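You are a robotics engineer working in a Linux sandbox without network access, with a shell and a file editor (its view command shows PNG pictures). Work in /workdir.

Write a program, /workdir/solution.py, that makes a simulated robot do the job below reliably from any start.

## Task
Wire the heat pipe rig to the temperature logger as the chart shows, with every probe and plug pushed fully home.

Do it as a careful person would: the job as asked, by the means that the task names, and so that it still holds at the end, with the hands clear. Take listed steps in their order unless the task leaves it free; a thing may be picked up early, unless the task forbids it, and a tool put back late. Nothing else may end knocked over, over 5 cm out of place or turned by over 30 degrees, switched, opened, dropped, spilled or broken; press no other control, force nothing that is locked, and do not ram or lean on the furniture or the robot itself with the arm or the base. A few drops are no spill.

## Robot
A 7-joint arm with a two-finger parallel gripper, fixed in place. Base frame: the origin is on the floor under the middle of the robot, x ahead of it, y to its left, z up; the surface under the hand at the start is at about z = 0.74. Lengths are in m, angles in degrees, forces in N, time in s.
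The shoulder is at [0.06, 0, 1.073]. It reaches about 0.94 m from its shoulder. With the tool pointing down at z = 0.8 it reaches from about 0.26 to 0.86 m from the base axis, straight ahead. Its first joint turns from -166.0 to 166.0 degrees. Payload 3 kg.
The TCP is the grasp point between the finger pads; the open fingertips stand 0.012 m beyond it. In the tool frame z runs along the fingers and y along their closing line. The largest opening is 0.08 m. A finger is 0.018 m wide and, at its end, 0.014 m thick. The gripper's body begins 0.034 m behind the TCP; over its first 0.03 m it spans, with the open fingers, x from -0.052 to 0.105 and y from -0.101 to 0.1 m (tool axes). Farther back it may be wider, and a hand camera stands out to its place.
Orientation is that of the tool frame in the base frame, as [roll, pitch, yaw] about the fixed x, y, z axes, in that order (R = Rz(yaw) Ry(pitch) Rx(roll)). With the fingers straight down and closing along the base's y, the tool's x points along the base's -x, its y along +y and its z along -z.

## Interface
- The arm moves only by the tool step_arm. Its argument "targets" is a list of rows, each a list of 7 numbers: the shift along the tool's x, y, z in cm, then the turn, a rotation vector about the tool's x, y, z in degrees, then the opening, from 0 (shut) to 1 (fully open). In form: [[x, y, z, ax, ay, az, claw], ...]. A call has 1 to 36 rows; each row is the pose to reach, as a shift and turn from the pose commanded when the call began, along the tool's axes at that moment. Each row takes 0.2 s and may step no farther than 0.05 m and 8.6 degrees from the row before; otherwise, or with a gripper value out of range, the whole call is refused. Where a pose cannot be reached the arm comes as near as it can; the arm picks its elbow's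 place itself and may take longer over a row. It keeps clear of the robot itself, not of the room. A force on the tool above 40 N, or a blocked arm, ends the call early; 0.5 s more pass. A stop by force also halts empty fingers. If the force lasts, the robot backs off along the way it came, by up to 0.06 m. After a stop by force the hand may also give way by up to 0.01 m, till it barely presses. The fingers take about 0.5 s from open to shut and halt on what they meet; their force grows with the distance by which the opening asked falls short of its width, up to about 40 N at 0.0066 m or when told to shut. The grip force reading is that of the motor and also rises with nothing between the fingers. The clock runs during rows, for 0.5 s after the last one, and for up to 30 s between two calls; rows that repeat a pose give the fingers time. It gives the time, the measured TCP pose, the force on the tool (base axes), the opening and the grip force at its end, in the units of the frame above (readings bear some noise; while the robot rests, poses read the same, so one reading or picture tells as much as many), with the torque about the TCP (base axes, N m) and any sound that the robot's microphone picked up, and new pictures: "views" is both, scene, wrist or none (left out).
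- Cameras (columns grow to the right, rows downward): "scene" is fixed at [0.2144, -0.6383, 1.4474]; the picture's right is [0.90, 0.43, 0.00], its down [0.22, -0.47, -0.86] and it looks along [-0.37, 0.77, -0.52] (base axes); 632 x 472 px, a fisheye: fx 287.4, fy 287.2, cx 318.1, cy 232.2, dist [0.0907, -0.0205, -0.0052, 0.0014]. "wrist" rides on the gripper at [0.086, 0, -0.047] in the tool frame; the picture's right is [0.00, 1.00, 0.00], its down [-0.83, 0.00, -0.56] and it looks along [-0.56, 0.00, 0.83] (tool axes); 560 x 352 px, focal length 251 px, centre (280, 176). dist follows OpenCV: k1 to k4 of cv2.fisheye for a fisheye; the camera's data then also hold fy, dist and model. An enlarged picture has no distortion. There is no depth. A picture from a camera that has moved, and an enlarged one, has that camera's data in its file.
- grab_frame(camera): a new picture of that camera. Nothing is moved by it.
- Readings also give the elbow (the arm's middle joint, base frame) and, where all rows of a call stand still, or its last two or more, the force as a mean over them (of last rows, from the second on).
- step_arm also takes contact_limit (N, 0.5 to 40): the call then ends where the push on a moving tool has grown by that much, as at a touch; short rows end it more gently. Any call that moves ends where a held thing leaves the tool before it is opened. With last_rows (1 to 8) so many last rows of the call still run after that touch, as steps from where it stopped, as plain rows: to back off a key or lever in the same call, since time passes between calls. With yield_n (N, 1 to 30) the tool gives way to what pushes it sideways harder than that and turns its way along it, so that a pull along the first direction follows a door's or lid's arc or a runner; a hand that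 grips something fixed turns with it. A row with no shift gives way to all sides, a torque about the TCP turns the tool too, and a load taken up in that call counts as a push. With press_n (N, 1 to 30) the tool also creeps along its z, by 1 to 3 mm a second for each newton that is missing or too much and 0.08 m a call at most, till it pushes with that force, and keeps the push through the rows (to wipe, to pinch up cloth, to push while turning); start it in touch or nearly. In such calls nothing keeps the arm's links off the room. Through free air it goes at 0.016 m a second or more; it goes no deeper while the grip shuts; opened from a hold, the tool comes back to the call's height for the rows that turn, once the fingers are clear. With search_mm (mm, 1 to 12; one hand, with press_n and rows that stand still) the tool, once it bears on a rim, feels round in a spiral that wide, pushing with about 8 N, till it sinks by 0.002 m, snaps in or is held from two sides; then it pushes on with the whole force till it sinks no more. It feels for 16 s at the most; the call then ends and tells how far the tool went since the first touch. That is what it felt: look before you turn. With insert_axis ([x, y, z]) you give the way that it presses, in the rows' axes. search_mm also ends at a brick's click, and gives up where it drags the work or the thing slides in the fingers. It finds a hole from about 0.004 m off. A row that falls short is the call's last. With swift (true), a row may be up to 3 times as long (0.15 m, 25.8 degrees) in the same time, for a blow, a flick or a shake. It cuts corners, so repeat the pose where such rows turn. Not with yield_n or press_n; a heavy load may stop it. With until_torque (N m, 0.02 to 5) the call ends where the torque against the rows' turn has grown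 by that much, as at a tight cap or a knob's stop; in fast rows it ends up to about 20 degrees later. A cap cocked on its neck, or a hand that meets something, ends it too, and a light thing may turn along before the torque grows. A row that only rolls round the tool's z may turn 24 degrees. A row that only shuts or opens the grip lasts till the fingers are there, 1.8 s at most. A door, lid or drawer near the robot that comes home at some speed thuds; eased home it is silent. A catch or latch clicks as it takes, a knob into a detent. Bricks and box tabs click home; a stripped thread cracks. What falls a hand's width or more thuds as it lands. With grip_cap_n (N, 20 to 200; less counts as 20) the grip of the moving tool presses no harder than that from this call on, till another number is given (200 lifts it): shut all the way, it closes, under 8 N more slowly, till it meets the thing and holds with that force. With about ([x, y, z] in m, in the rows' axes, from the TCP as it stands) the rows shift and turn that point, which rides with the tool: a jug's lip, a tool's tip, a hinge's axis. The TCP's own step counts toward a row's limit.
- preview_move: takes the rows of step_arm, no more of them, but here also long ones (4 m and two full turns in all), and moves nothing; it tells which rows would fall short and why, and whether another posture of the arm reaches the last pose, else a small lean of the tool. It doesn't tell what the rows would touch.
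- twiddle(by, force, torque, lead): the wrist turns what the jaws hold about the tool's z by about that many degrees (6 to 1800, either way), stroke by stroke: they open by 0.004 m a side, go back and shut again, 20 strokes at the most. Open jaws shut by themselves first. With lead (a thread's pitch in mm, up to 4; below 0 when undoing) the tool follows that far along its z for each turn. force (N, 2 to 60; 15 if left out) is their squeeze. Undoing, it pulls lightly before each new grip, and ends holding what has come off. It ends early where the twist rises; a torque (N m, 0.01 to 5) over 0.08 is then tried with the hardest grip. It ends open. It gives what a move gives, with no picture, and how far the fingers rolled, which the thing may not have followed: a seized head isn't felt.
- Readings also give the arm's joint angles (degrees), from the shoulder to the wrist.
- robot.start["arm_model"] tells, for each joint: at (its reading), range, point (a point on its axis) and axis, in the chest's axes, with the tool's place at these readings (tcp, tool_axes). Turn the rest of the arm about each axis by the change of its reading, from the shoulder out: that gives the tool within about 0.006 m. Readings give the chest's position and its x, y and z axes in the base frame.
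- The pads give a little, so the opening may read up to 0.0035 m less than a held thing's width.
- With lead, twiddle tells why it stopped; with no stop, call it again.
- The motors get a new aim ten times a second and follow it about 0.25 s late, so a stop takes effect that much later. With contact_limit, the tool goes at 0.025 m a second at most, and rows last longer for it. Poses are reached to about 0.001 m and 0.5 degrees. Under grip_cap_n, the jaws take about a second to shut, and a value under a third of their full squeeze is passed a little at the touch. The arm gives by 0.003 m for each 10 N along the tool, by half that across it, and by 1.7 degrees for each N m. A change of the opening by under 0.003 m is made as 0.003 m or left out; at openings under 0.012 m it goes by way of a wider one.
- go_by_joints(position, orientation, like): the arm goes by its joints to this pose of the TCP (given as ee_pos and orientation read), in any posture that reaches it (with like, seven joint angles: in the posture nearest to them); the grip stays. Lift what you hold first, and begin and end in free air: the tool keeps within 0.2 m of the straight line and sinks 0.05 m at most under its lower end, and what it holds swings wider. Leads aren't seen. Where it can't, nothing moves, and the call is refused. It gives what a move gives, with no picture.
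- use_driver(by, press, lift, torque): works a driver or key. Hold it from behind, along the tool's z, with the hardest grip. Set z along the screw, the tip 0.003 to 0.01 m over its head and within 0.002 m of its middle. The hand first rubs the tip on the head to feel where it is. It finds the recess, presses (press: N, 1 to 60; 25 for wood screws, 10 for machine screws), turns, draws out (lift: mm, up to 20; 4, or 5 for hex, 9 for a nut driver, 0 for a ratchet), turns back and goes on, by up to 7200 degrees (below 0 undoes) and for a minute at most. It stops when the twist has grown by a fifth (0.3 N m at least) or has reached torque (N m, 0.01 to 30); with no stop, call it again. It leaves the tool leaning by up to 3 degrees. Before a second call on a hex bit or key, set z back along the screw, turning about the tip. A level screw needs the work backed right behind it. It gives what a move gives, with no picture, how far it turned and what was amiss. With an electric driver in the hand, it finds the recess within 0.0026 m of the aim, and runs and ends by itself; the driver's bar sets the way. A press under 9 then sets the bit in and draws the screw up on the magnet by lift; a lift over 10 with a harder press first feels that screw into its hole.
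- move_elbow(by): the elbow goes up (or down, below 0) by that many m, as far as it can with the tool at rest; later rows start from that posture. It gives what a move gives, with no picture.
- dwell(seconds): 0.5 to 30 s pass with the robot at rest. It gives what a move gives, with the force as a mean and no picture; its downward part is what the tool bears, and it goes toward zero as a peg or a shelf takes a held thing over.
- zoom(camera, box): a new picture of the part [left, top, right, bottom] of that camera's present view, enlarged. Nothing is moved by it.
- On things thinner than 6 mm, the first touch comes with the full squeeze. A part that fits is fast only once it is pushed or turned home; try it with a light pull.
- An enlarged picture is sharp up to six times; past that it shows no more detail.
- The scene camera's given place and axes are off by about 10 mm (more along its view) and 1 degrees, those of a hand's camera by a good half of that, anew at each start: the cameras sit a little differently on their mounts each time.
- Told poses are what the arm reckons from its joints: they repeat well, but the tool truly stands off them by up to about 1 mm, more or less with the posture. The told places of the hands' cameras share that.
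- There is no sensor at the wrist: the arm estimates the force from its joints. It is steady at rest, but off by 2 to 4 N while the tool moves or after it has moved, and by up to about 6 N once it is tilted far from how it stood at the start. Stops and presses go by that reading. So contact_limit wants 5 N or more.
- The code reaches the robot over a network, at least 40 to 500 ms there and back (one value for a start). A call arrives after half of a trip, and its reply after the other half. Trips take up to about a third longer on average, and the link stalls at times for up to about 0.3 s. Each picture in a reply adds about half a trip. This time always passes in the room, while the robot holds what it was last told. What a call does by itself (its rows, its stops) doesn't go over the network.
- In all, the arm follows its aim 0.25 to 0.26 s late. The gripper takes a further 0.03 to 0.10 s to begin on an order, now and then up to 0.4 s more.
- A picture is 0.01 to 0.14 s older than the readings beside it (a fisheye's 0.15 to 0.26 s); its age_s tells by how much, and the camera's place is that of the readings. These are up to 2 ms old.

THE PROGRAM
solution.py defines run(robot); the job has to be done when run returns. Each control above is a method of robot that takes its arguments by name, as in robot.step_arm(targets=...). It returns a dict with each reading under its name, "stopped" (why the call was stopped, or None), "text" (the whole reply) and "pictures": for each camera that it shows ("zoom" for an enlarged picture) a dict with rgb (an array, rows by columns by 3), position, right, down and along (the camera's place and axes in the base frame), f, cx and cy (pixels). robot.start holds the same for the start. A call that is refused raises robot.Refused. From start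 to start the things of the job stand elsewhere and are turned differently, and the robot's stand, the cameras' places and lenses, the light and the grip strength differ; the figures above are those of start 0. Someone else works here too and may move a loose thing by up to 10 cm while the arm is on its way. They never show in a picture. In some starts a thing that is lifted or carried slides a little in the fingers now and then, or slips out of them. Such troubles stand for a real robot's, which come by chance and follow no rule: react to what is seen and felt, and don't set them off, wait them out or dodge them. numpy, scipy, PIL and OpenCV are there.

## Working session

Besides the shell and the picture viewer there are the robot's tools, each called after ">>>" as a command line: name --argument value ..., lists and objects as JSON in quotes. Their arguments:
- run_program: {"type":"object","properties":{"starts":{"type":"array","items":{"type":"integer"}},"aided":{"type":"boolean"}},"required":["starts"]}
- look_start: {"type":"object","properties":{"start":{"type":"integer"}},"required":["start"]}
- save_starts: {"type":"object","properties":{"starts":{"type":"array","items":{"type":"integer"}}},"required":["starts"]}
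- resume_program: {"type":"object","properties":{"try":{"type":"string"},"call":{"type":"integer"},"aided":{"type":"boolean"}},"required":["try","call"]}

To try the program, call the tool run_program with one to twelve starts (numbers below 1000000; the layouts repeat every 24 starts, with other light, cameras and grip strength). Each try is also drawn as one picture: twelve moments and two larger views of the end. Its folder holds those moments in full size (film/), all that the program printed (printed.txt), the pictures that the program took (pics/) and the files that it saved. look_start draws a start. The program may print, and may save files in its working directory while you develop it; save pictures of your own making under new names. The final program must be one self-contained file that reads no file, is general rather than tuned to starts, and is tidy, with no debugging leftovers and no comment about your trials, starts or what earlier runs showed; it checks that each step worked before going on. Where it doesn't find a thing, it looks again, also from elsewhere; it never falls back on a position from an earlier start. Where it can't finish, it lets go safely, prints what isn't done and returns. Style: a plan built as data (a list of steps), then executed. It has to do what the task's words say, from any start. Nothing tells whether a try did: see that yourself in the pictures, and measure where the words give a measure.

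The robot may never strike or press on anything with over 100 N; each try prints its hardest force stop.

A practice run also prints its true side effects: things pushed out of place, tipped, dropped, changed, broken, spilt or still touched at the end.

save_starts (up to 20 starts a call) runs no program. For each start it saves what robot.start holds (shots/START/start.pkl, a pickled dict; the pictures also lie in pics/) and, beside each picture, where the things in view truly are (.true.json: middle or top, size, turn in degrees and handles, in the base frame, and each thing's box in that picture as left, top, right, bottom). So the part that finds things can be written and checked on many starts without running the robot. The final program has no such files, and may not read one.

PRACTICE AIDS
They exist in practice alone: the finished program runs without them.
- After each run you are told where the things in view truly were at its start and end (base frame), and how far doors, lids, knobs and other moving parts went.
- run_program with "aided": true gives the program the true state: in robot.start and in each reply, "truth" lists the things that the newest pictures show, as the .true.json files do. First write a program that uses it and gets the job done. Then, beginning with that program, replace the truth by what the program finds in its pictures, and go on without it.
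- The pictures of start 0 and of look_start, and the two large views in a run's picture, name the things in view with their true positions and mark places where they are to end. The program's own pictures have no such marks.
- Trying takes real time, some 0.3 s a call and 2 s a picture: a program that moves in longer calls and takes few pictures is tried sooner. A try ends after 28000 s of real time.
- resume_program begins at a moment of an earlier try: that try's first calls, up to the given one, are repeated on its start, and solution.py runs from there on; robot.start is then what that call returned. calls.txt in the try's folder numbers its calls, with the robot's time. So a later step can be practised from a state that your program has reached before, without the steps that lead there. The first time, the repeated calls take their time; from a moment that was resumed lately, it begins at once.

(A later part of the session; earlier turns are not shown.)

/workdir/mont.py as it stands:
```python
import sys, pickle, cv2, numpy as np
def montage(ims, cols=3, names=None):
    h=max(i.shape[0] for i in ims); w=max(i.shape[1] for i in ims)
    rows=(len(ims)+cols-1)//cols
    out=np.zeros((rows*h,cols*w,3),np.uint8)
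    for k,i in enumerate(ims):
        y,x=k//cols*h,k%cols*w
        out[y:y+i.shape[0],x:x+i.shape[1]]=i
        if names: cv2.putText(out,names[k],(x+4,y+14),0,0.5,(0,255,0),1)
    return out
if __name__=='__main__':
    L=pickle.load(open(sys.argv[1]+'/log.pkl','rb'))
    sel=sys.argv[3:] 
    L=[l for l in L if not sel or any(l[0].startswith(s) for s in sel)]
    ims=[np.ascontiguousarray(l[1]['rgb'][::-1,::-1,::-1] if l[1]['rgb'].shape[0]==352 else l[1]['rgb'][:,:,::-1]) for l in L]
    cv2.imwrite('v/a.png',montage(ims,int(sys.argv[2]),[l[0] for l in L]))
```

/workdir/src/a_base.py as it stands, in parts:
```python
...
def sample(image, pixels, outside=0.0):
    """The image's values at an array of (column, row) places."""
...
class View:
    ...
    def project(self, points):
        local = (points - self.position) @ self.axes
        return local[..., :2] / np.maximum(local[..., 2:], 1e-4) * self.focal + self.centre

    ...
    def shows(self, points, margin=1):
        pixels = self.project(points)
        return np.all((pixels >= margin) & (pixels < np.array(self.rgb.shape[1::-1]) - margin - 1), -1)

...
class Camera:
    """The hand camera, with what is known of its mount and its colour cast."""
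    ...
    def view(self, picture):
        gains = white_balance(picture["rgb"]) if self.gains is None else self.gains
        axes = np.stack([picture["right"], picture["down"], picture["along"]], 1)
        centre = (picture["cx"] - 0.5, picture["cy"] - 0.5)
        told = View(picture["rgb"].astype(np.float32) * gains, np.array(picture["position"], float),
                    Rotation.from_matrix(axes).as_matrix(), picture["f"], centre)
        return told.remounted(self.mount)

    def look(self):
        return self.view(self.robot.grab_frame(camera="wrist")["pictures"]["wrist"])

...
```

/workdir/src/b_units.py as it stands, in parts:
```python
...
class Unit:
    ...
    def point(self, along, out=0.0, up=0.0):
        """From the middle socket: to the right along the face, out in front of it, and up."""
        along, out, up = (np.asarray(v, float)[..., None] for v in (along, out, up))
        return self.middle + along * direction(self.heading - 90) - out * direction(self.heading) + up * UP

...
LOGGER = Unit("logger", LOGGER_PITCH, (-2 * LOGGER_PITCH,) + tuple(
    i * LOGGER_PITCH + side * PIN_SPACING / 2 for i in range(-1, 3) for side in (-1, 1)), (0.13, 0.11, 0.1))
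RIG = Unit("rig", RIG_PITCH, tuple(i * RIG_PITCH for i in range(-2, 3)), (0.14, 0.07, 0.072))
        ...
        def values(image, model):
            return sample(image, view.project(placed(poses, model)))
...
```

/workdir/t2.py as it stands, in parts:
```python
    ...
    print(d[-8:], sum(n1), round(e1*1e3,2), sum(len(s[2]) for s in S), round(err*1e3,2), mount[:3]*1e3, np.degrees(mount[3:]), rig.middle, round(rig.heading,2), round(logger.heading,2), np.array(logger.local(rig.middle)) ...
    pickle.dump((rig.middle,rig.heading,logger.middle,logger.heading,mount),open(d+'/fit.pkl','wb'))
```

```bash
cd /workdir; cat src/b_units.py; cat exp6.py; cat src/dev_rec.py; cat rm.py
```

```text
# ---------------------------------------------------------------- the rig and the logger

@dataclass(frozen=True)
class Unit:
    """The rig or the logger: a box with a row of five sockets in its upright front face."""
    name: str
    pitch: float
    holes: tuple                # their places along the face
    extent: tuple               # half width, depth, height
    middle: np.ndarray = None   # of the middle socket's mouth
    heading: float = 0.0        # the way a plug goes in

    def point(self, along, out=0.0, up=0.0):
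        """From the middle socket: to the right along the face, out in front of it, and up."""
        along, out, up = (np.asarray(v, float)[..., None] for v in (along, out, up))
        return self.middle + along * direction(self.heading - 90) - out * direction(self.heading) + up * UP

    def local(self, points):
        offset = points - self.middle
        return offset @ direction(self.heading - 90), -offset @ direction(self.heading)

    def socket(self, index):
        return self.point((index - 2) * self.pitch)

    def hole_points(self):
        return self.point(self.holes)


LOGGER = Unit("logger", LOGGER_PITCH, (-2 * LOGGER_PITCH,) + tuple(
    i * LOGGER_PITCH + side * PIN_SPACING / 2 for i in range(-1, 3) for side in (-1, 1)), (0.13, 0.11, 0.1))
RIG = Unit("rig", RIG_PITCH, tuple(i * RIG_PITCH for i in range(-2, 3)), (0.14, 0.07, 0.072))


def best_fit(score, start, stages):
    """Coarse-to-fine grid search; each stage lists the offsets to try for each parameter."""
    best, value = np.asarray(start, float), -np.inf
    for stage in stages:
        tried = best + grid(*stage)
        values = score(tried)
        best, value = tried[np.argmax(values)], float(values.max())
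    return best, value


def placed(poses, model):
    """The model's (ahead, left, z) points set down at each (x, y, heading)."""
    ahead, left = direction(poses[:, 2])[:, None], direction(poses[:, 2] + 90)[:, None]
    origin = np.c_[poses[:, :2], np.zeros(len(poses))][:, None]
    return origin + model[:, :1] * ahead + model[:, 1:2] * left + model[:, 2:] * UP


def spot_logger(view):
    """The logger, known by one red and four yellow labels in a row on a dark face; or None."""
    height = NOMINAL_TABLE + LABEL_HEIGHT
    red, yellow = redness(view.rgb), yellowness(view.rgb)
    r, _, b = np.moveaxis(view.rgb, -1, 0)
    navy = ramp((b - r) / (b + 8), 0.05, 0.25).astype(np.float32)
    patch = grid([0.0], span(0.016, 0.004), height + span(0.004, 0.004))
    labels = [patch - [0, i * LOGGER_PITCH, 0] for i in range(5)]
    gaps = grid([0.0], -(np.arange(4) + 0.5) * LOGGER_PITCH, height + span(0.004, 0.004))
    below = grid([0.0], -0.1 + span(0.11, 0.01), height - np.array([0.014, 0.03, 0.04]))

    def score(poses):
        def mean(image, model):
            return sample(image, view.project(placed(poses, model))).mean(1)
        parts = [mean(red, labels[0])] + [mean(yellow, label) for label in labels[1:]] + [mean(navy, below)]
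        facing = np.sum((poses[:, :2] - view.position[:2]) * direction(poses[:, 2])[:, :2], 1) > 0.02
        return (np.prod(parts, 0) ** (1 / 6) - 0.5 * mean(yellow, gaps)) * facing

    fits = [best_fit(score, [*seed[:2], 0], [([0], [0], np.arange(0, 360, 1.5)),
                                             (span(0.009, 0.003), span(0.009, 0.003), span(3, 0.75))])
            for seed in view.on_level(blobs(blur(red, 1.0) > 0.2, 3)[:30], height)]
    (x, y, heading), value = max(fits, key=lambda fit: fit[1], default=((0, 0, 0), 0))
    if value < 0.25:
        return None
    supply = np.array([x, y, NOMINAL_TABLE + SOCKET_HEIGHT])
    return replace(LOGGER, middle=supply + 2 * LOGGER_PITCH * direction(heading - 90), heading=wrap(heading))


def spot_rig(view, logger):
    """The rig, known by a rust-red block and four pale ones, each with a dark hole; or None."""
    height = logger.middle[2]
    light = np.log(grey(view.rgb) + 10)
    red = redness(view.rgb)
    around = np.array([[0, 0.008, 0], [0, -0.008, 0], [0, 0, 0.008], [0, 0, -0.008],
                       [0, 0.014, -0.01], [0, -0.014, -0.01]])
    holes = np.array([[0, -i * RIG_PITCH, height] for i in range(5)])

    def score(poses):
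        def values(image, model):
            return sample(image, view.project(placed(poses, model)))
        rims = values(light, (holes[1:, None] + around).reshape(-1, 3)).reshape(len(poses), 4, -1)
        darker = np.clip(rims.min(2) - values(light, holes[1:]), -0.1, 0.6)
        return darker.mean(1) * values(red, holes[0] + around).mean(1)

    seeds = view.on_level(blobs(blur(red, 1.5) > 0.5, 40)[:8], height)
    fits = [best_fit(score, [*seed[:2], logger.heading],
                     [(span(0.05, 0.002), span(0.05, 0.002), span(12, 1.0)),
                      (span(0.002, 0.0005), span(0.002, 0.0005), span(1, 0.25))])
            for seed in seeds if abs(logger.local(seed)[1]) < 0.15]
    (x, y, heading), value = max(fits, key=lambda fit: fit[1], default=((0, 0, 0), 0))
    if value < 0.15:
        return None
    return replace(RIG, middle=np.array([x, y, height]) + 2 * RIG_PITCH * direction(heading - 90), heading=heading)


def find_holes(view, unit, slack):
    """{hole's index: pixel} for the unit's open holes; the unit may stand off by the slack."""
    step, near = 0.00025, 12
    along, up = span(unit.extent[0] + 3 * slack, step), span(2 * slack + 0.008, step)
    face = unit.point(along[None], 0, up[:, None])
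    light = np.log(grey(sample(view.rgb, view.project(face))) + 10)
    radii = np.hypot(*np.meshgrid(span(0.005, step), span(0.005, step)))
    inner, rim = radii < 0.0018, (radii > 0.0026) & (radii < 0.004)
    response = cv2.filter2D(light, -1, (rim / rim.sum() - inner / inner.sum()).astype(np.float32))
    response *= view.shows(face, 6)
    rough = blur(np.clip(response, 0, 0.5), 4)
    holes = np.array([[0, -place, 0] for place in unit.holes])

    def on_face(poses):
        rays = placed(poses[:, [0, 1, 3]], holes) + poses[:, None, 2:3] * UP - view.position
        inward = direction(unit.heading)
        points = view.position + rays * ((unit.middle - view.position) @ inward / (rays @ inward))[..., None]
        return np.stack([unit.local(points)[0] - along[0], points[..., 2] - unit.middle[2] - up[0]], -1) / step

    offsets = span(slack, 0.001)
    fit, _ = best_fit(lambda poses: sample(rough, on_face(poses)).sum(1), [*unit.middle, unit.heading],
                      [(offsets, offsets, offsets, span(150 * slack, 0.75))])
    found = {}
    for index, (column, row) in enumerate(np.round(on_face(fit[None])[0]).astype(int) - near):
        window = response[max(row, 0):row + 2 * near + 1, max(column, 0):column + 2 * near + 1]
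        if window.shape != (2 * near + 1, 2 * near + 1) or window.max() < 0.15:
            continue
        weights = np.maximum(window - 0.5 * window.max(), 0)
        j, i = (np.indices(window.shape) * weights).sum((1, 2)) / weights.sum()
        if np.hypot(i - near, j - near) < near / 2:
            found[index] = view.project(unit.point(along[column] + i * step, 0, up[row] + j * step))
    return found


def adjust(units, sightings):
    """Fits the units' places and the camera's mount to the holes seen: (units, mount, error)."""
    def moved(x):
        return [replace(unit, middle=np.array([*(unit.middle[:2] + x[7 + 3 * k:9 + 3 * k]), units[0].middle[2] + x[6]]),
                        heading=unit.heading + np.degrees(x[9 + 3 * k])) for k, unit in enumerate(units)]

    def misses(x):
        holes = [unit.hole_points() for unit in moved(x)]
        return np.concatenate([
            (view.remounted(x[:6]).project(holes[k][index]) - pixel) / view.scale_at(holes[k][index])
            for view, k, found in sightings for index, pixel in found.items()])

    def residuals(x):
        table = units[0].middle[2] + x[6] - SOCKET_HEIGHT
        return np.r_[misses(x) / 0.0003, x[:3] / 0.005, x[3:6] / 0.012, (table - NOMINAL_TABLE) / 0.003]

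    x = least_squares(residuals, np.zeros(7 + 3 * len(units)), loss="soft_l1", x_scale=0.001).x
    return moved(x), x[:6], float(np.sqrt(np.mean(misses(x) ** 2)))

def run(robot):
    arm, camera = Arm(robot), Camera(robot)
    arm.opening = FULL_OPENING
    logger = spot_logger(camera.view(robot.start["pictures"]["wrist"]))
    here = bearing(arm.position)
    for b in sorted((15, -35, 65, -85, 115), key=lambda b: abs(b - 15)):
        if logger: break
        arm.travel(pose(0.42 * direction(b) + 1.1 * UP, b, 10), 1.1)
        logger = spot_logger(camera.look())
    
    arm.travel(camera_pose(logger.point(-0.17), logger.heading, 50, 0.42), 1.0)
    v = camera.look(); logger = spot_logger(v); rig = spot_rig(v, logger)
    
    camera.gains = white_balance(sample(v.rgb / white_balance(robot.log[-1][3]['pictures']['wrist']['rgb']), v.project(logger.point(*grid(span(0.25, 0.01) - 0.17, 0.1 + span(0.08, 0.01), [-SOCKET_HEIGHT]).T))))
    
    arm.go(camera_pose(logger.point(-0.2, -0.17, 0.13), logger.heading, 72, 0.55))
    camera.look(); camera.look_at(arm, logger.point(*grid([-0.45, 0.05], [-0.1, -0.24], [0.04, 0.3]).T))
    units, raw = [rig, logger], []
    for k, turn, lean in ((1, 25, 58), (1, -25, 58), (0, 40, 55), (0, 0, 28), (0, -40, 55), (0, 0, 70)):
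        u = units[k]; goal = camera_pose(u.middle, u.heading + turn, lean, 0.21)
        pass
        if spare_reach(goal) < 0.01: continue
        arm.go(goal)
        raw.append((camera.look_at(arm, u.point(*grid([-0.14, 0.14], [0], [-0.02, 0.035]).T)), k))
    S = [(v, k, find_holes(v, units[k], 0.012)) for v, k in raw]
    fit, mount, err = adjust(units, S)
    S = [(v, k, find_holes(v.remounted(mount), fit[k], 0.002)) for v, k in raw]
    fit, mount, err = adjust(fit, S)
    rig, logger = fit; camera.mount = mount
    _pickle.dump((rig.middle,rig.heading,logger.middle,logger.heading,mount,camera.gains,err),open('fit.pkl','wb'))
    arm.travel(camera_pose(logger.point(-0.14, 0.15, -SOCKET_HEIGHT), logger.heading, 14, 0.515), 1.0)
    camera.look(); truth = robot.log[-1][3]['truth']
    for i in range(3):
        for j in range(2):
            camera.look_at(arm, logger.point(*grid(-0.68 + 0.36 * i + np.array([-0.005, 0.365]), -0.02 + 0.19 * j + np.array([-0.005, 0.195]), [-SOCKET_HEIGHT]).T))
    T = sorted([t for t in truth if 'size' in t and 'chart' not in t['name'] and ('plug' in t['name'] or 'probe' in t['name'])], key=lambda t: logger.local(np.array(t['centre']))[0])
    for t in T:
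        c = np.array(t['centre']); h = t['yaw'] + 90
        if logger.local(c)[1] < 0.12: h = logger.heading
        for lean in (35, 45, 55):
            goal = camera_pose(c, h, lean, 0.19)
            if spare_reach(goal) > 0.01: break
        if spare_reach(goal) < 0.005: continue
        arm.travel(goal, 0.9)
        camera.look_at(arm, c + grid(span(0.04, 0.04), span(0.04, 0.04), [0]))


# ---- development recorder (not part of the final program)
import pickle as _pickle, sys as _sys, traceback as _tb
class _Rec:
    def __init__(s, robot):
        s._r = robot; s.start = robot.start; s.Refused = robot.Refused; s.log = [('start', [], {}, robot.start)]
    def __getattr__(s, name):
        f = getattr(s._r, name)
        def call(**kw):
            st = [x.name for x in _tb.extract_stack()[:-1] if 'solution' in x.filename]
            r = f(**kw); s.log.append((name, st, kw, r)); return r
        return call
NOTES = []
def note(tag, **kw):
    NOTES.append((len(_REC.log), tag, kw))
_run = run
def run(robot):
    global _REC
    _REC = _Rec(robot)
    try:
        _run(_REC)
    finally:
        _pickle.dump(_REC.log, open('rec.pkl', 'wb'))
import sys, pickle, cv2, numpy as np
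from mont import montage
L=pickle.load(open(sys.argv[1]+'/rec.pkl','rb'))
cols=int(sys.argv[2]); sc=float(sys.argv[3]); lo=int(sys.argv[4]) if len(sys.argv)>4 else 1; hi=int(sys.argv[5]) if len(sys.argv)>5 else 10**6
flt=sys.argv[6:] 
ims=[];names=[]
for i,(n,st,kw,r) in enumerate(L):
    if lo<=i<=hi and r.get('pictures') and (not flt or any(f in st for f in flt)):
        for c,p in r['pictures'].items():
            im=np.ascontiguousarray(p['rgb'][::-1,::-1,::-1] if p['rgb'].shape[0]==352 else p['rgb'][:,:,::-1])
            ims.append(cv2.resize(im,None,fx=sc,fy=sc,interpolation=cv2.INTER_AREA)); names.append(f"{i} {[s for s in st if s not in ('look','zoom','look_at','run')][-1:]}")
cv2.imwrite('v/a.png',montage(ims,cols,names))
```

```bash
cd /workdir; python rm.py runs/009_start0 4 0.85; ls runs/009_start0; cat runs/009_start12/printed.txt | tail -20; cat runs/009_start12/calls.txt | tail -8; cat mont.py
```

```text
calls.txt
film
film.png
fit.pkl
pics
printed.txt
rec.pkl
solution.py
Traceback (most recent call last):
  File "solution.py", line 511, in run
    _run(_REC)
    ~~~~^^^^^^
  File "solution.py", line 488, in run
    arm.travel(goal, 0.9)
    ~~~~~~~~~~^^^^^^^^^^^
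  File "solution.py", line 284, in travel
    raise Trouble("the arm was held up on its way")
<run_path>.Trouble: the arm was held up on its way
31 38.1 s zoom
32 40.3 s step_arm
33 40.4 s zoom
34 44.1 s step_arm
35 44.3 s zoom
36 48.2 s step_arm
37 48.3 s zoom
38 50.8 s step_arm
import sys, pickle, cv2, numpy as np
def montage(ims, cols=3, names=None):
    h=max(i.shape[0] for i in ims); w=max(i.shape[1] for i in ims)
    rows=(len(ims)+cols-1)//cols
    out=np.zeros((rows*h,cols*w,3),np.uint8)
    for k,i in enumerate(ims):
        y,x=k//cols*h,k%cols*w
        out[y:y+i.shape[0],x:x+i.shape[1]]=i
        if names: cv2.putText(out,names[k],(x+4,y+14),0,0.5,(0,255,0),1)
    return out
if __name__=='__main__':
    L=pickle.load(open(sys.argv[1]+'/log.pkl','rb'))
    sel=sys.argv[3:] 
    L=[l for l in L if not sel or any(l[0].startswith(s) for s in sel)]
    ims=[np.ascontiguousarray(l[1]['rgb'][::-1,::-1,::-1] if l[1]['rgb'].shape[0]==352 else l[1]['rgb'][:,:,::-1]) for l in L]
    cv2.imwrite('v/a.png',montage(ims,int(sys.argv[2]),[l[0] for l in L]))
```

View /workdir/v/a.png

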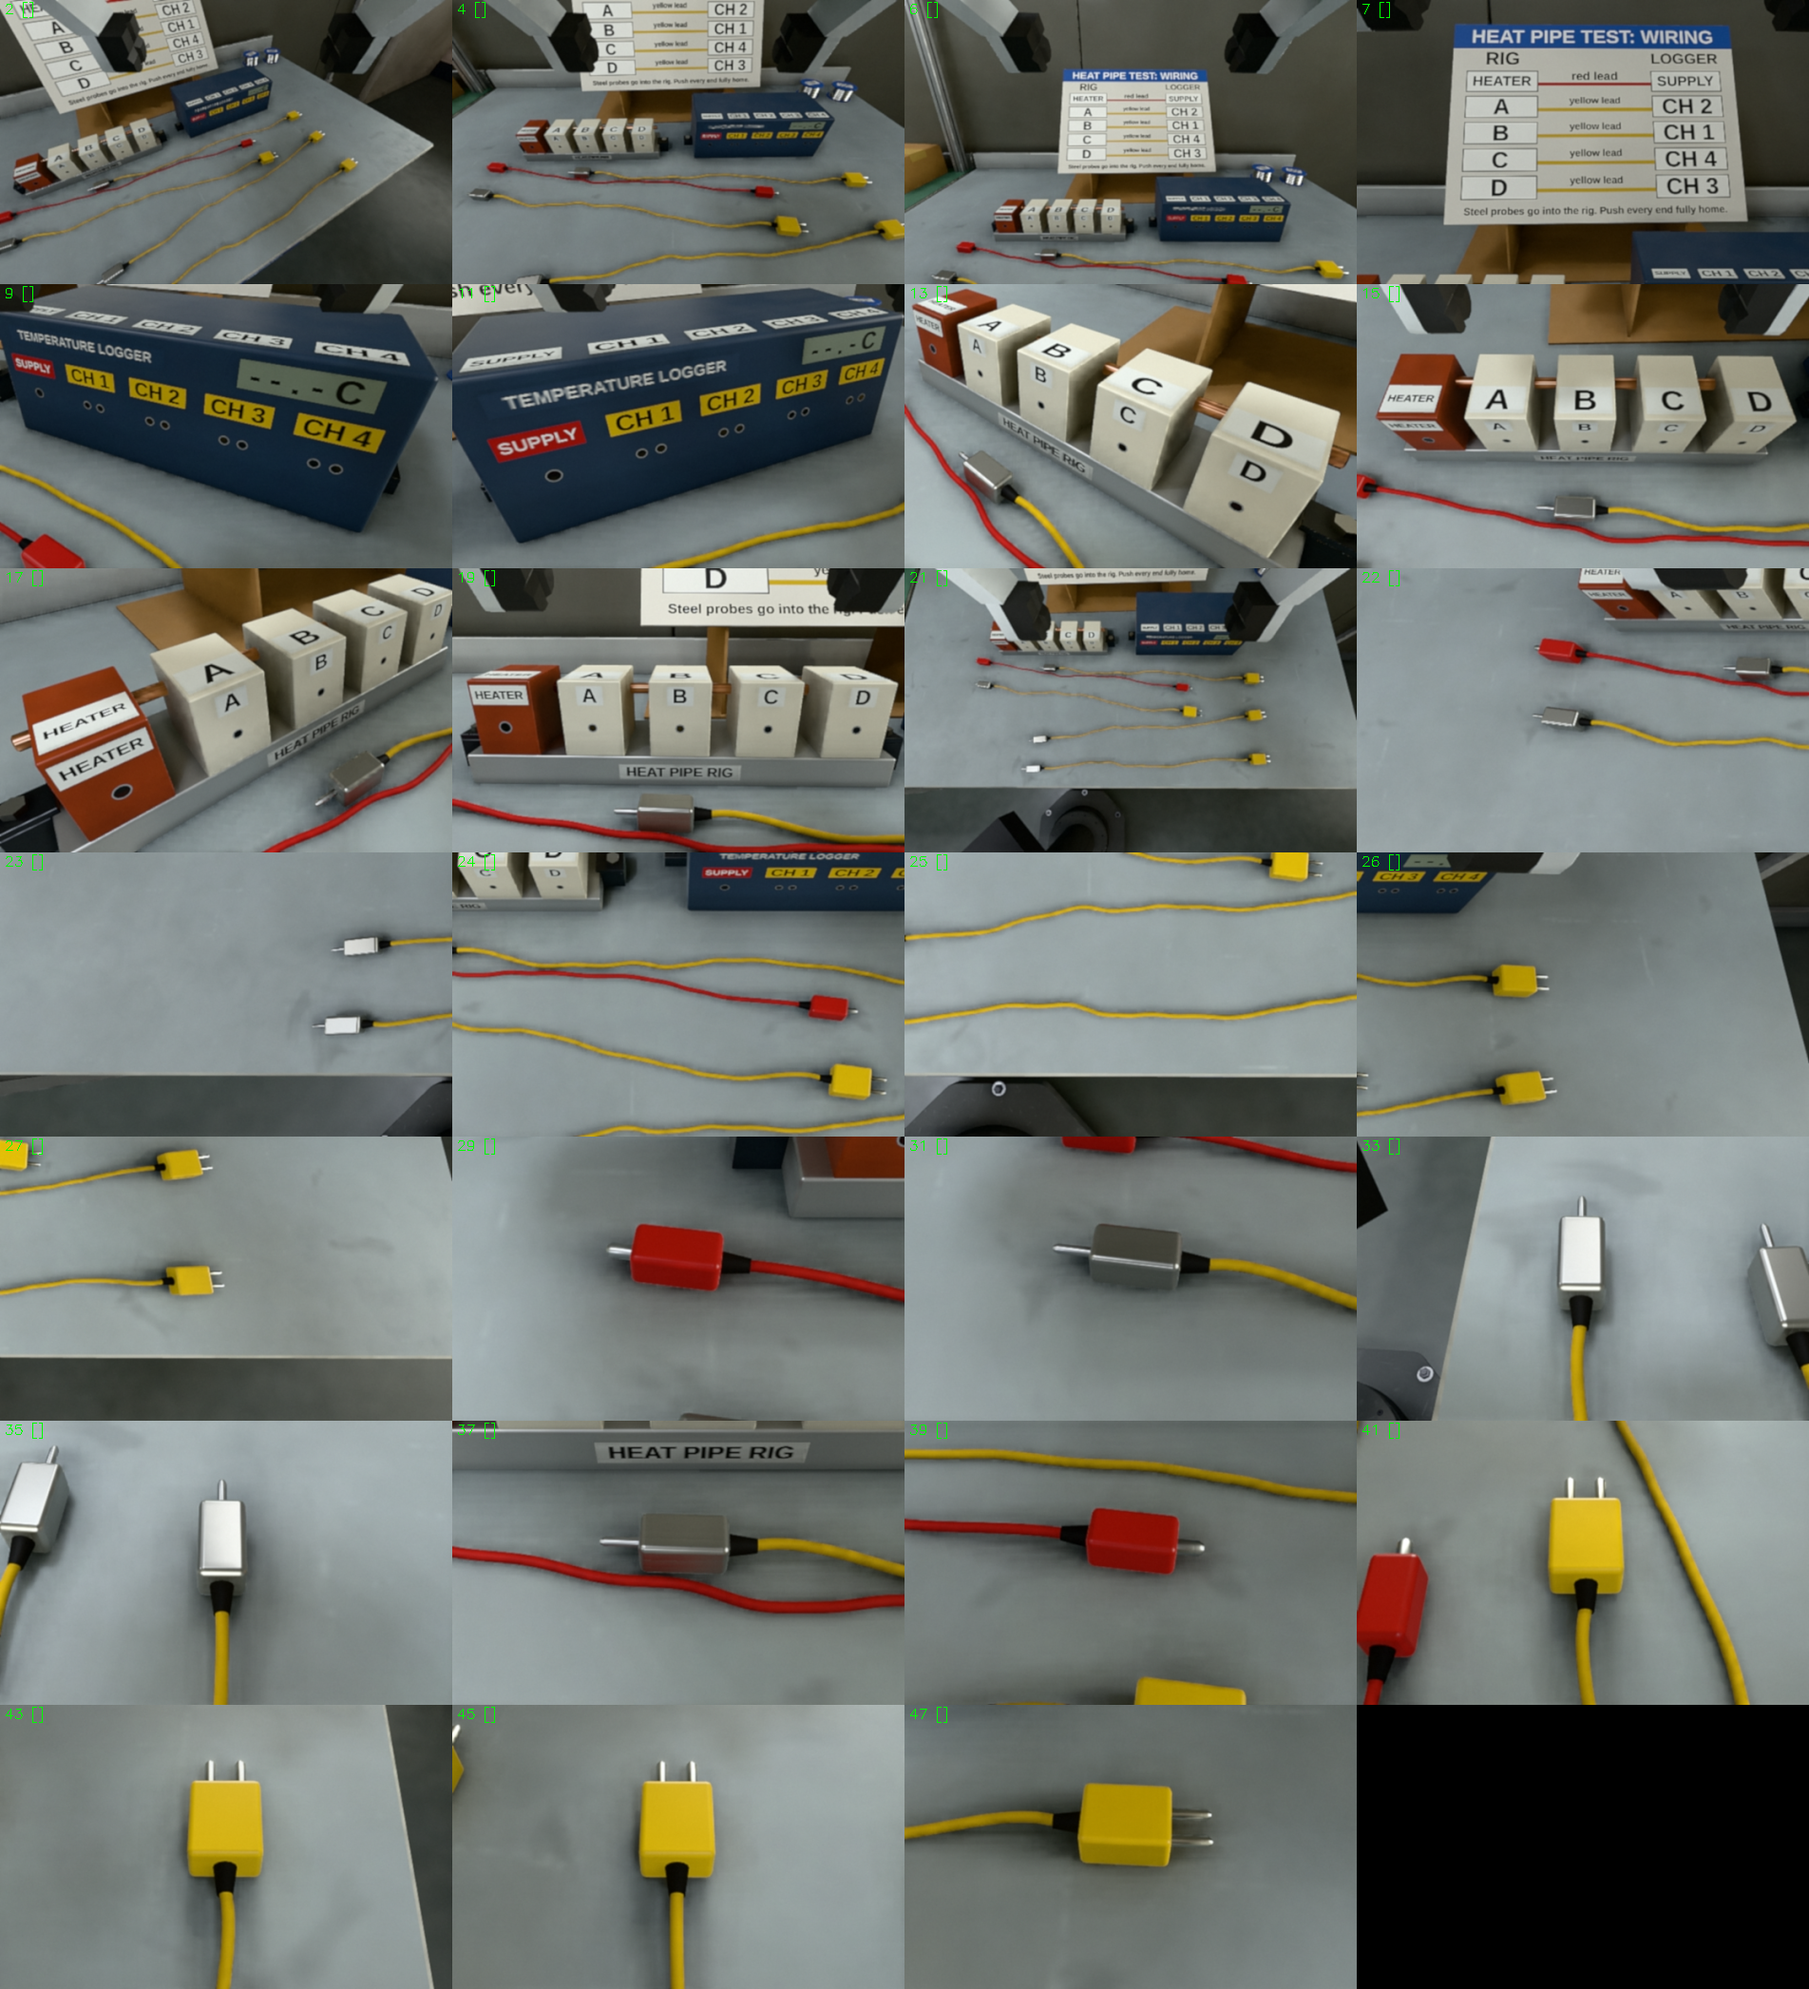

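```bash
cd /workdir; cat > dv.py <<'EOF'
import pickle, numpy as np, cv2, sys, glob
src=''.join(open(f).read() for f in sorted(glob.glob('src/[a-y]_*.py')) )
exec(src)
class Fake:
    def __init__(s,L): s.start=L[0][3]
def load(run):
    L=pickle.load(open(run+'/rec.pkl','rb'))
    rm,rh,lm,lh,mount,gains,err=pickle.load(open(run+'/fit.pkl','rb'))
    rig=replace(RIG,middle=rm,heading=rh); logger=replace(LOGGER,middle=lm,heading=lh)
    cam=Camera(Fake(L)); cam.mount=mount; cam.gains=gains
    P=[(i,list(r['pictures'].values())[0],r) for i,(n,st,kw,r) in enumerate(L) if i and r.get('pictures')]
    return L,rig,logger,cam,P
def save(name,rgb): cv2.imwrite(name,np.clip(rgb,0,255).astype(np.uint8)[:,:,::-1])
EOF
python - <<'EOF'
from dv import *
L,rig,logger,cam,P=load('runs/009_start12')
for n,st,kw,r in L[-4:]:
    print(n,{k:r.get(k) for k in ('ee_pos','orientation','joint angles','joint_angles','stopped')}); print(r['text'][:700])
print(L[-1][3].keys())
print(np.round(L[-1][2]['targets'],1))
EOF
```

```text
zoom {'ee_pos': None, 'orientation': None, 'joint angles': None, 'joint_angles': None, 'stopped': None}
3.95 times; it has an f, cx and cy of its own
step_arm {'ee_pos': [0.5371, -0.3931, 0.8582], 'orientation': [-179.9, 0.8, 79.1], 'joint angles': [-162.9, -54.6, 115.8, 108.2, 58.5, 58.1, 27.3], 'joint_angles': None, 'stopped': None}
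t: 48.2
ee_pos: [0.5371, -0.3931, 0.8582]
orientation: [-179.9, 0.8, 79.1]
contact_force: [0.2, -0.6, 1.1]
ft_torque: [0.11, 0.06, -0.14]
grip_width: 0.0799
grasp_force: 0.0
joint angles: [-162.9, -54.6, 115.8, 108.2, 58.5, 58.1, 27.3]
elbow: [0.3479, 0.0111, 1.2271]
joints allow a turn about the tool's z of: [90.0, -230.0]
chest position: [-0.0, 0.0002, 1.073]
chest axes: [[1.0, 0.0, 0.0], [0.0, 1.0, 0.0], [0.0, 0.0, 1.0]]
zoom {'ee_pos': None, 'orientation': None, 'joint angles': None, 'joint_angles': None, 'stopped': None}
3.38 times; it has an f, cx and cy of its own
step_arm {'ee_pos': [0.5799, -0.4323, 0.9], 'orientation': [-179.7, 0.9, 137.3], 'joint angles': [-163.6, -84.3, 90.6, 92.5, 84.7, 88.2, -33.4], 'joint_angles': None, 'stopped': None}
t: 50.8
ee_pos: [0.5799, -0.4323, 0.9]
orientation: [-179.7, 0.9, 137.3]
contact_force: [0.6, -0.7, 0.1]
ft_torque: [0.06, 0.1, 0.02]
grip_width: 0.0799
grasp_force: 0.0
joint angles: [-163.6, -84.3, 90.6, 92.5, 84.7, 88.2, -33.4]
elbow: [0.3849, 0.0089, 1.1031]
out of reach, approached as far as the arm can: row 9 (row 9: joint 1 at its end (1 is at the shoulder); short by 0.004 m and 4.0 degrees)
joints allow a turn about the tool's z of: [150.0, -170.0]
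chest position: [-0.0, 0.0002, 1.073]
chest axes: [[1.0, 0.0001, 0.0], [-0.0001, 1.0, 0.0], [0.0, 0.0, 1.0]]
dict_keys(['stopped', 'text', 't', 'ee_pos', 'orientation', 'contact_force', 'ft_torque', 'grip_width', 'grasp_force', 'joint angles', 'elbow', 'out of reach, approached as far as the arm can', "joints allow a turn about the tool's z of", 'chest position', 'chest axes', 'truth', 'pictures'])
[[-1.00e-01  0.00e+00 -4.20e+00  0.00e+00  0.00e+00  0.00e+00  1.00e+00]
 [-5.00e-01  7.00e-01 -4.20e+00 -1.00e-01 -0.00e+00 -7.80e+00  1.00e+00]
 [-9.00e-01  1.30e+00 -4.20e+00 -3.00e-01  0.00e+00 -1.55e+01  1.00e+00]
 [-1.30e+00  2.00e+00 -4.20e+00 -4.00e-01  0.00e+00 -2.33e+01  1.00e+00]
 [-1.70e+00  2.60e+00 -4.20e+00 -5.00e-01  0.00e+00 -3.11e+01  1.00e+00]
 [-2.10e+00  3.30e+00 -4.10e+00 -7.00e-01  0.00e+00 -3.88e+01  1.00e+00]
 [-2.50e+00  3.90e+00 -4.10e+00 -8.00e-01  0.00e+00 -4.66e+01  1.00e+00]
 [-3.00e+00  4.60e+00 -4.10e+00 -9.00e-01  0.00e+00 -5.44e+01  1.00e+00]
 [-3.40e+00  5.30e+00 -4.10e+00 -1.10e+00  0.00e+00 -6.21e+01  1.00e+00]
 [-3.80e+00  5.90e+00 -4.10e+00 -1.20e+00  0.00e+00 -6.99e+01  1.00e+00]
 [-4.20e+00  6.60e+00 -4.10e+00 -1.40e+00 -0.00e+00 -7.77e+01  1.00e+00]
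 [-4.60e+00  7.20e+00 -4.10e+00 -1.50e+00 -0.00e+00 -8.54e+01  1.00e+00]
 [-5.00e+00  7.90e+00 -4.10e+00 -1.60e+00  0.00e+00 -9.32e+01  1.00e+00]
 [-5.40e+00  8.50e+00 -4.10e+00 -1.80e+00  0.00e+00 -1.01e+02  1.00e+00]
 [-5.30e+00  8.50e+00  1.00e-01 -1.80e+00  0.00e+00 -1.01e+02  1.00e+00]
 [-5.30e+00  8.50e+00  1.00e-01 -1.80e+00  0.00e+00 -1.01e+02  1.00e+00]]
```

```bash
cd /workdir; python - <<'EOF'
from dv import *
for s in (12,9,0,11):
    L,rig,logger,cam,P=load(f'runs/009_start{s}')
    print(s)
    for n,st,kw,r in L:
        if 'joint angles' in r: print('  ',r['ee_pos'],r['orientation'],r['joint angles'],r['elbow'][2])
print(L[0][3]['arm_model'])
EOF
```

```text
12
   [0.2892, -0.2702, 1.1042] [-180.0, 0.0, 180.0] [-33.2, -37.6, -14.3, 147.8, -9.3, 69.2, -41.3] 1.3719
   [0.4577, -0.2822, 1.0303] [179.9, 15.9, 179.2] [-20.2, -13.2, -17.0, 143.2, 9.4, 37.0, -43.3] 1.3991
   [0.42, -0.2484, 1.0979] [179.8, 38.2, 179.2] [-15.7, -35.6, -22.6, 157.9, 21.5, 25.7, -54.2] 1.3741
   [0.5999, -0.4844, 0.885] [179.9, 23.9, -155.7] [-18.2, 47.1, -36.1, 87.4, 59.7, 58.4, -103.4] 1.239
   [0.6012, -0.4173, 0.8857] [179.9, 24.2, 154.0] [4.3, 41.0, -44.1, 108.5, 67.5, 29.6, -57.8] 1.2719
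   [0.6188, -0.1459, 0.8893] [-180.0, 20.9, -139.5] [16.8, 21.5, -33.8, 125.4, 54.2, 36.2, -99.1] 1.3417
   [0.6583, -0.0978, 0.9119] [-179.8, -5.9, -179.6] [37.0, 35.7, -51.5, 107.9, 30.8, 58.5, -29.2] 1.2998
   [0.6188, -0.0492, 0.8894] [179.8, 21.0, 140.0] [63.4, 34.7, -61.3, 133.2, 46.4, 19.4, 8.0] 1.31
   [0.576, -0.0977, 0.8664] [-179.9, 36.1, -179.9] [-57.4, 27.1, 49.7, 148.9, 24.4, -25.2, -43.2] 1.33
   [0.4536, -0.3099, 1.1657] [-179.8, -20.0, 179.9] [-136.5, 1.1, 103.6, 102.9, -11.9, 94.3, -31.8] 1.3889
   [0.6245, 0.0961, 0.8576] [-180.0, 0.9, -179.8] [-130.2, -29.3, 140.1, 121.9, 30.2, 37.9, -10.9] 1.3178
   [0.5746, 0.0535, 0.8576] [-180.0, 1.0, -179.8] [-127.5, -22.2, 135.6, 133.5, 29.0, 32.6, -14.5] 1.3429
   [0.5295, -0.0276, 0.8576] [-179.9, 1.2, -97.0] [-136.9, -14.1, 136.1, 142.6, 23.1, 28.8, -103.4] 1.3651
   [0.3985, -0.055, 0.8588] [-180.0, 0.9, -92.2] [-133.1, 13.3, 115.8, 165.3, -28.7, 23.5, -77.8] 1.3892
   [0.5346, -0.0967, 0.8582] [179.9, 1.0, 180.0] [-139.8, -18.0, 131.4, 140.0, 28.1, 29.9, -31.6] 1.3571
   [0.5371, -0.3931, 0.8582] [-179.9, 0.8, 79.1] [-162.9, -54.6, 115.8, 108.2, 58.5, 58.1, 27.3] 1.2271
   [0.5799, -0.4323, 0.9] [-179.7, 0.9, 137.3] [-163.6, -84.3, 90.6, 92.5, 84.7, 88.2, -33.4] 1.1031
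9
   [0.4508, 0.0573, 1.018] [-179.8, 0.0, -179.9] [8.0, -22.8, 0.4, 150.8, 0.0, 52.1, 8.3] 1.3959
   [0.5306, -0.1758, 1.0302] [-179.9, 16.0, -179.9] [-0.5, -11.7, -21.0, 142.2, 2.9, 33.8, -23.9] 1.3977
   [0.5027, -0.1545, 1.0982] [-179.9, 37.9, -179.4] [1.9, -29.9, -22.9, 156.3, 8.2, 16.1, -29.5] 1.385
   [0.689, -0.3866, 0.8842] [-179.8, 24.1, -154.1] [-1.3, 52.1, -45.4, 86.4, 69.0, 59.1, -97.8] 1.2222
   [0.6889, -0.3189, 0.8851] [179.7, 24.0, 155.7] [21.4, 50.7, -53.6, 103.3, 72.5, 34.8, -46.8] 1.2349
   [0.7035, -0.0587, 0.8896] [-179.9, 20.8, -140.6] [33.9, 35.2, -44.1, 111.9, 62.9, 42.3, -89.7] 1.2971
   [0.7433, -0.0117, 0.9115] [-179.7, -6.0, 179.2] [40.0, 53.3, -56.6, 85.6, 43.9, 72.1, -23.1] 1.2249
   [0.7048, 0.0373, 0.8896] [180.0, 21.1, 139.1] [67.7, 56.5, -66.5, 112.7, 57.3, 38.1, 14.9] 1.2199
   [0.6615, -0.01, 0.8661] [-180.0, 36.0, 179.0] [53.4, 37.8, -48.0, 122.4, 112.1, 15.7, -86.5] 1.2891
   [0.554, -0.2099, 1.1633] [179.9, -19.9, -179.9] [44.4, 25.9, -79.3, 91.9, 13.6, 99.6, -37.2] 1.3511
   [0.6275, 0.1367, 0.8581] [-179.9, 1.0, -78.1] [53.3, 31.4, -40.5, 118.6, 32.7, 41.1, -110.4] 1.3099
   [0.5424, 0.0773, 0.8584] [-180.0, 0.8, -88.9] [59.8, 18.7, -48.1, 138.6, 28.6, 31.7, -102.6] 1.355
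   [0.6972, 0.0843, 0.8578] [179.8, 0.9, 180.0] [53.9, 47.8, -52.7, 104.0, 47.9, 52.5, -20.9] 1.2478
   [0.474, 0.0272, 0.8583] [-180.0, 1.1, -91.0] [67.9, 6.6, -61.5, 153.2, 16.8, 24.5, -97.8] 1.3822
   [0.7115, 0.0211, 0.8585] [-179.9, 1.0, -180.0] [46.6, 48.3, -51.6, 101.9, 46.9, 52.8, -25.5] 1.2452
   [0.7213, -0.3505, 0.8578] [180.0, 1.0, 179.9] [3.0, 61.9, -48.1, 72.4, 47.2, 64.5, -48.7] 1.1729
   [0.5495, -0.4018, 0.8575] [-179.7, 1.0, 90.9] [15.6, 56.9, -64.2, 104.7, 59.3, 59.7, 16.2] 1.2159
   [0.6657, -0.4301, 0.8576] [-180.0, 0.9, -179.8] [-4.0, 60.8, -47.7, 74.3, 46.6, 63.8, -56.7] 1.179
   [0.4639, -0.4507, 0.8576] [179.9, 1.0, 89.1] [11.0, 54.3, -65.6, 111.4, 60.3, 57.3, 7.0] 1.2299
   [0.6815, -0.5015, 0.8577] [179.8, 1.1, -179.8] [-20.9, 72.5, -43.7, 44.8, 44.3, 73.7, -51.8] 1.111
0
   [0.2042, 0.4786, 1.1108] [180.0, 0.0, 180.0] [72.8, -9.8, 0.5, 123.8, 0.1, 66.0, 73.2] 1.3981
   [0.4053, 0.1082, 1.1] [-180.0, 9.9, -165.1] [51.0, -47.1, -29.4, 153.2, -26.6, 62.3, 24.3] 1.341
   [0.4823, 0.1499, 1.0312] [179.9, 15.9, -136.5] [68.3, -31.4, -51.5, 150.0, -28.2, 38.9, -5.1] 1.3689
   [0.438, 0.1419, 1.0981] [-179.9, 38.0, -135.1] [55.1, -52.6, -44.4, 163.9, -35.2, 26.8, -4.1] 1.312
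   [0.7329, 0.1061, 0.8857] [179.8, 24.0, -110.0] [133.2, -55.3, -120.4, 103.4, -36.4, 39.1, -47.0] 1.2191
   [0.6851, 0.1545, 0.8856] [-179.9, 24.1, -160.0] [152.8, -33.0, -142.3, 119.2, -52.1, 15.5, 30.3] 1.302
   [0.5075, 0.3574, 0.8896] [-179.9, 20.8, -94.4] [144.2, -48.8, -110.7, 127.7, -56.0, 31.9, -16.3] 1.259
   [0.5016, 0.4192, 0.9118] [-179.9, -6.0, -134.8] [163.8, -57.6, -105.6, 104.4, -57.1, 74.4, 31.8] 1.2229
   [0.4392, 0.4248, 0.8898] [179.8, 21.0, -174.6] [163.3, -40.7, -110.6, 126.7, -79.9, 50.2, 98.8] 1.293
   [0.4436, 0.3605, 0.8669] [-179.9, 36.2, -134.4] [144.8, -45.1, -112.1, 137.3, -122.0, 26.1, 84.2] 1.274
   [0.5063, 0.1372, 1.1663] [-180.0, -20.0, -135.1] [113.7, -36.1, -73.1, 105.6, -33.8, 107.1, 1.5] 1.3429
   [0.3479, 0.5282, 0.8583] [-179.9, 1.0, -135.1] [90.0, 29.8, -29.0, 116.1, 22.1, 38.5, 1.9] 1.312
   [0.3118, 0.4741, 0.8584] [180.0, 1.1, -135.1] [94.9, 21.0, -31.5, 130.3, 19.8, 32.1, 3.4] 1.343
   [0.3036, 0.2266, 0.8586] [-179.8, 1.2, -41.9] [86.8, -12.1, -51.0, 167.6, -22.7, 21.7, -80.5] 1.3931
   [0.3574, 0.2695, 0.8584] [-180.0, 1.2, -38.0] [101.2, 2.2, -58.0, 155.9, 7.6, 23.3, -105.8] 1.3869
   [0.4597, 0.3939, 0.8575] [179.8, 0.9, -135.2] [90.7, 30.2, -45.7, 123.8, 35.4, 38.6, -24.2] 1.3171
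   [0.6636, 0.1152, 0.858] [179.8, 1.0, -135.1] [54.1, 39.0, -46.2, 111.4, 40.1, 46.1, -59.7] 1.2829
   [0.631, 0.0912, 0.858] [-180.0, 0.9, 127.1] [68.7, 46.4, -62.5, 117.7, 54.1, 51.1, 28.0] 1.2632
   [0.6561, -0.0987, 0.8583] [180.0, 1.0, 137.8] [45.8, 47.5, -59.6, 112.5, 53.0, 51.9, 0.3] 1.2559
   [0.7336, -0.0295, 0.858] [-179.9, 1.2, 141.7] [42.1, 54.0, -54.6, 95.6, 50.4, 57.2, 8.3] 1.2199
   [0.8079, 0.003, 0.8582] [179.9, 0.9, -135.1] [26.9, 58.3, -40.4, 72.8, 39.5, 62.0, -62.8] 1.185
11
   [0.0189, 0.3914, 1.0689] [180.0, 0.0, 180.0] [65.5, -30.6, 28.3, 145.8, 15.7, 62.6, 82.9] 1.3819
   [0.4056, 0.1085, 1.1007] [179.8, 10.0, -165.1] [43.9, -44.7, -23.5, 153.7, -20.8, 60.0, 19.5] 1.3509
   [0.3442, -0.2408, 1.1004] [-179.9, 9.7, 144.9] [8.1, -52.4, -41.4, 150.5, -36.9, 67.4, 24.9] 1.315
   [0.1771, 0.3803, 1.1003] [-179.9, 10.1, -115.0] [67.9, -33.7, 5.2, 149.4, 1.9, 54.2, 6.5] 1.3807
   [0.2708, 0.446, 1.0301] [180.0, 16.0, -90.8] [72.4, -12.4, -8.9, 143.4, 8.8, 34.8, -32.3] 1.3992
   [0.2377, 0.4125, 1.0978] [-179.9, 38.0, -90.9] [79.0, -32.5, -13.2, 158.4, 22.2, 19.3, -42.3] 1.3829
   [0.4737, 0.5931, 0.8854] [179.8, 24.0, -65.8] [78.2, 44.6, -33.3, 90.7, 58.7, 53.0, -97.5] 1.2499
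   [0.4061, 0.5941, 0.8861] [-179.8, 24.4, -115.7] [101.9, 41.6, -43.4, 108.3, 63.9, 26.3, -47.4] 1.2701
   [0.146, 0.6144, 0.8898] [-179.8, 21.1, -50.6] [111.1, 26.7, -31.5, 118.1, 54.7, 35.4, -90.1] 1.3241
   [0.0984, 0.6539, 0.9117] [-179.8, -6.0, -90.3] [124.8, 42.1, -46.6, 95.0, 32.1, 63.9, -21.8] 1.2691
   [0.0495, 0.6158, 0.8897] [-179.9, 20.8, -130.4] [127.0, 26.1, -34.5, 124.0, -2.4, 19.7, 49.7] 1.327
   [0.0973, 0.5721, 0.8666] [-179.7, 36.2, -90.1] [94.9, 24.2, -14.9, 140.0, -26.7, -22.0, 21.6] 1.328
   [0.3101, 0.4549, 1.1668] [179.9, -19.9, -89.8] [6.4, 8.7, 62.6, 96.7, -14.5, 98.2, -19.9] 1.3801
   [-0.043, 0.3689, 0.8579] [179.8, 0.8, -0.8] [52.0, -2.1, 54.6, 159.4, 6.9, 21.9, -79.0] 1.3909
   [-0.0062, 0.5204, 0.8582] [-179.8, 0.8, -3.8] [53.5, 22.6, 41.8, 131.8, -26.1, 33.5, -60.9] 1.3409
   [0.0476, 0.4448, 0.858] [179.9, 1.0, -0.8] [39.1, 10.8, 49.5, 147.6, -16.4, 26.4, -76.3] 1.3729
   [0.0294, 0.6146, 0.858] [179.8, 0.7, -89.8] [64.3, 32.0, 29.6, 112.7, -23.5, 40.5, 17.9] 1.3031
   [0.1201, 0.6136, 0.8588] [180.0, 1.1, -89.7] [57.0, 31.6, 28.4, 112.8, -22.6, 39.8, 8.8] 1.3039
   [0.4374, 0.3639, 0.8588] [179.9, 0.9, 178.9] [34.7, 16.5, 8.9, 133.2, -6.2, 29.9, 49.6] 1.3528
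   [0.4718, 0.4914, 0.859] [-180.0, 1.0, 175.9] [42.8, 31.8, 7.9, 107.1, -7.6, 40.9, 59.2] 1.2979
   [0.5443, 0.5521, 0.859] [179.8, 1.0, -89.8] [31.7, 49.6, 22.7, 79.3, -20.1, 54.5, -31.4] 1.2199
   [0.5261, 0.4347, 0.8588] [179.8, 1.0, 178.9] [36.3, 31.2, 7.2, 108.3, -6.7, 40.1, 48.6] 1.301
   [0.6441, 0.5812, 0.8446] [-179.7, 20.9, -89.6] [25.2, 66.0, 30.0, 59.4, -14.6, 45.6, -45.9] 1.136
{'at': [65.46, -30.65, 28.27, 145.8, 15.75, 62.64, 82.87], 'range': [[-164.0, 164.0], [-99.0, 99.0], [-164.0, 164.0], [6.0, 174.0], [-164.0, 164.0], [-33.0, 179.0], [-209.0, 119.0]], 'point': [[0.06, 0.0, 0.0], [0.06, 0.0, 0.0], [-0.0069, -0.1465, 0.2719], [-0.0165, -0.0734, 0.3089], [0.008, 0.304, 0.2031], [0.008, 0.304, 0.2031], [0.0189, 0.3914, 0.0961]], 'axis': [[0.0, 0.0, 1.0], [-0.9097, 0.4154, 0.0], [-0.2117, -0.4637, 0.8603], [-0.9704, -0.0048, -0.2414], [0.1099, 0.8815, -0.4592], [-0.9923, 0.1235, -0.0003], [0.0004, 0.0003, -1.0]], 'slides': [False, False, False, False, False, False, False], 'tcp': [0.0189, 0.3914, -0.0039], 'tool_axes': [[-1.0, -0.0007, -0.0004], [-0.0007, 1.0, 0.0003], [0.0004, 0.0003, -1.0]]}
```

```bash
cd /workdir; cat > t4.py <<'EOF'
from dv import *
def survey(run):
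    L,rig,logger,cam,P=load(run)
    k=[j for j,(i,p,r) in enumerate(P) if L[i][0]=='grab_frame'][-1]
    truth=P[k][2]['truth']
    return L,rig,logger,cam,P,k,truth
def mosaic(views,logger,z,step=0.0008):
    al=np.arange(-0.70,0.42,step); ou=np.arange(-0.03,0.38,step)
    pts=logger.point(al[None],ou[:,None],z-logger.middle[2])
    out=np.zeros(pts.shape[:2]+(3,),np.float32)
    for v in views:
        m=v.shows(pts); out[m]=sample(v.rgb,v.project(pts))[m]
    return out
if __name__=='__main__':
    ims=[]
    for s in sys.argv[1:]:
        L,rig,logger,cam,P,k,truth=survey(f'runs/009_start{s}')
        views=[cam.view(p) for i,p,r in P[k:k+7]]
        m=mosaic(views,logger,0.744,0.0012)
        m=np.clip(m,0,255).astype(np.uint8); cv2.putText(m,s,(5,25),0,0.9,(0,255,0),2)
        ims.append(m)
    from mont import montage
    save('v/a.png',montage(ims,2))
EOF
python t4.py 0 1 2 3 5 9 10 11 12 13 14 15
```

```text
(no output)
```

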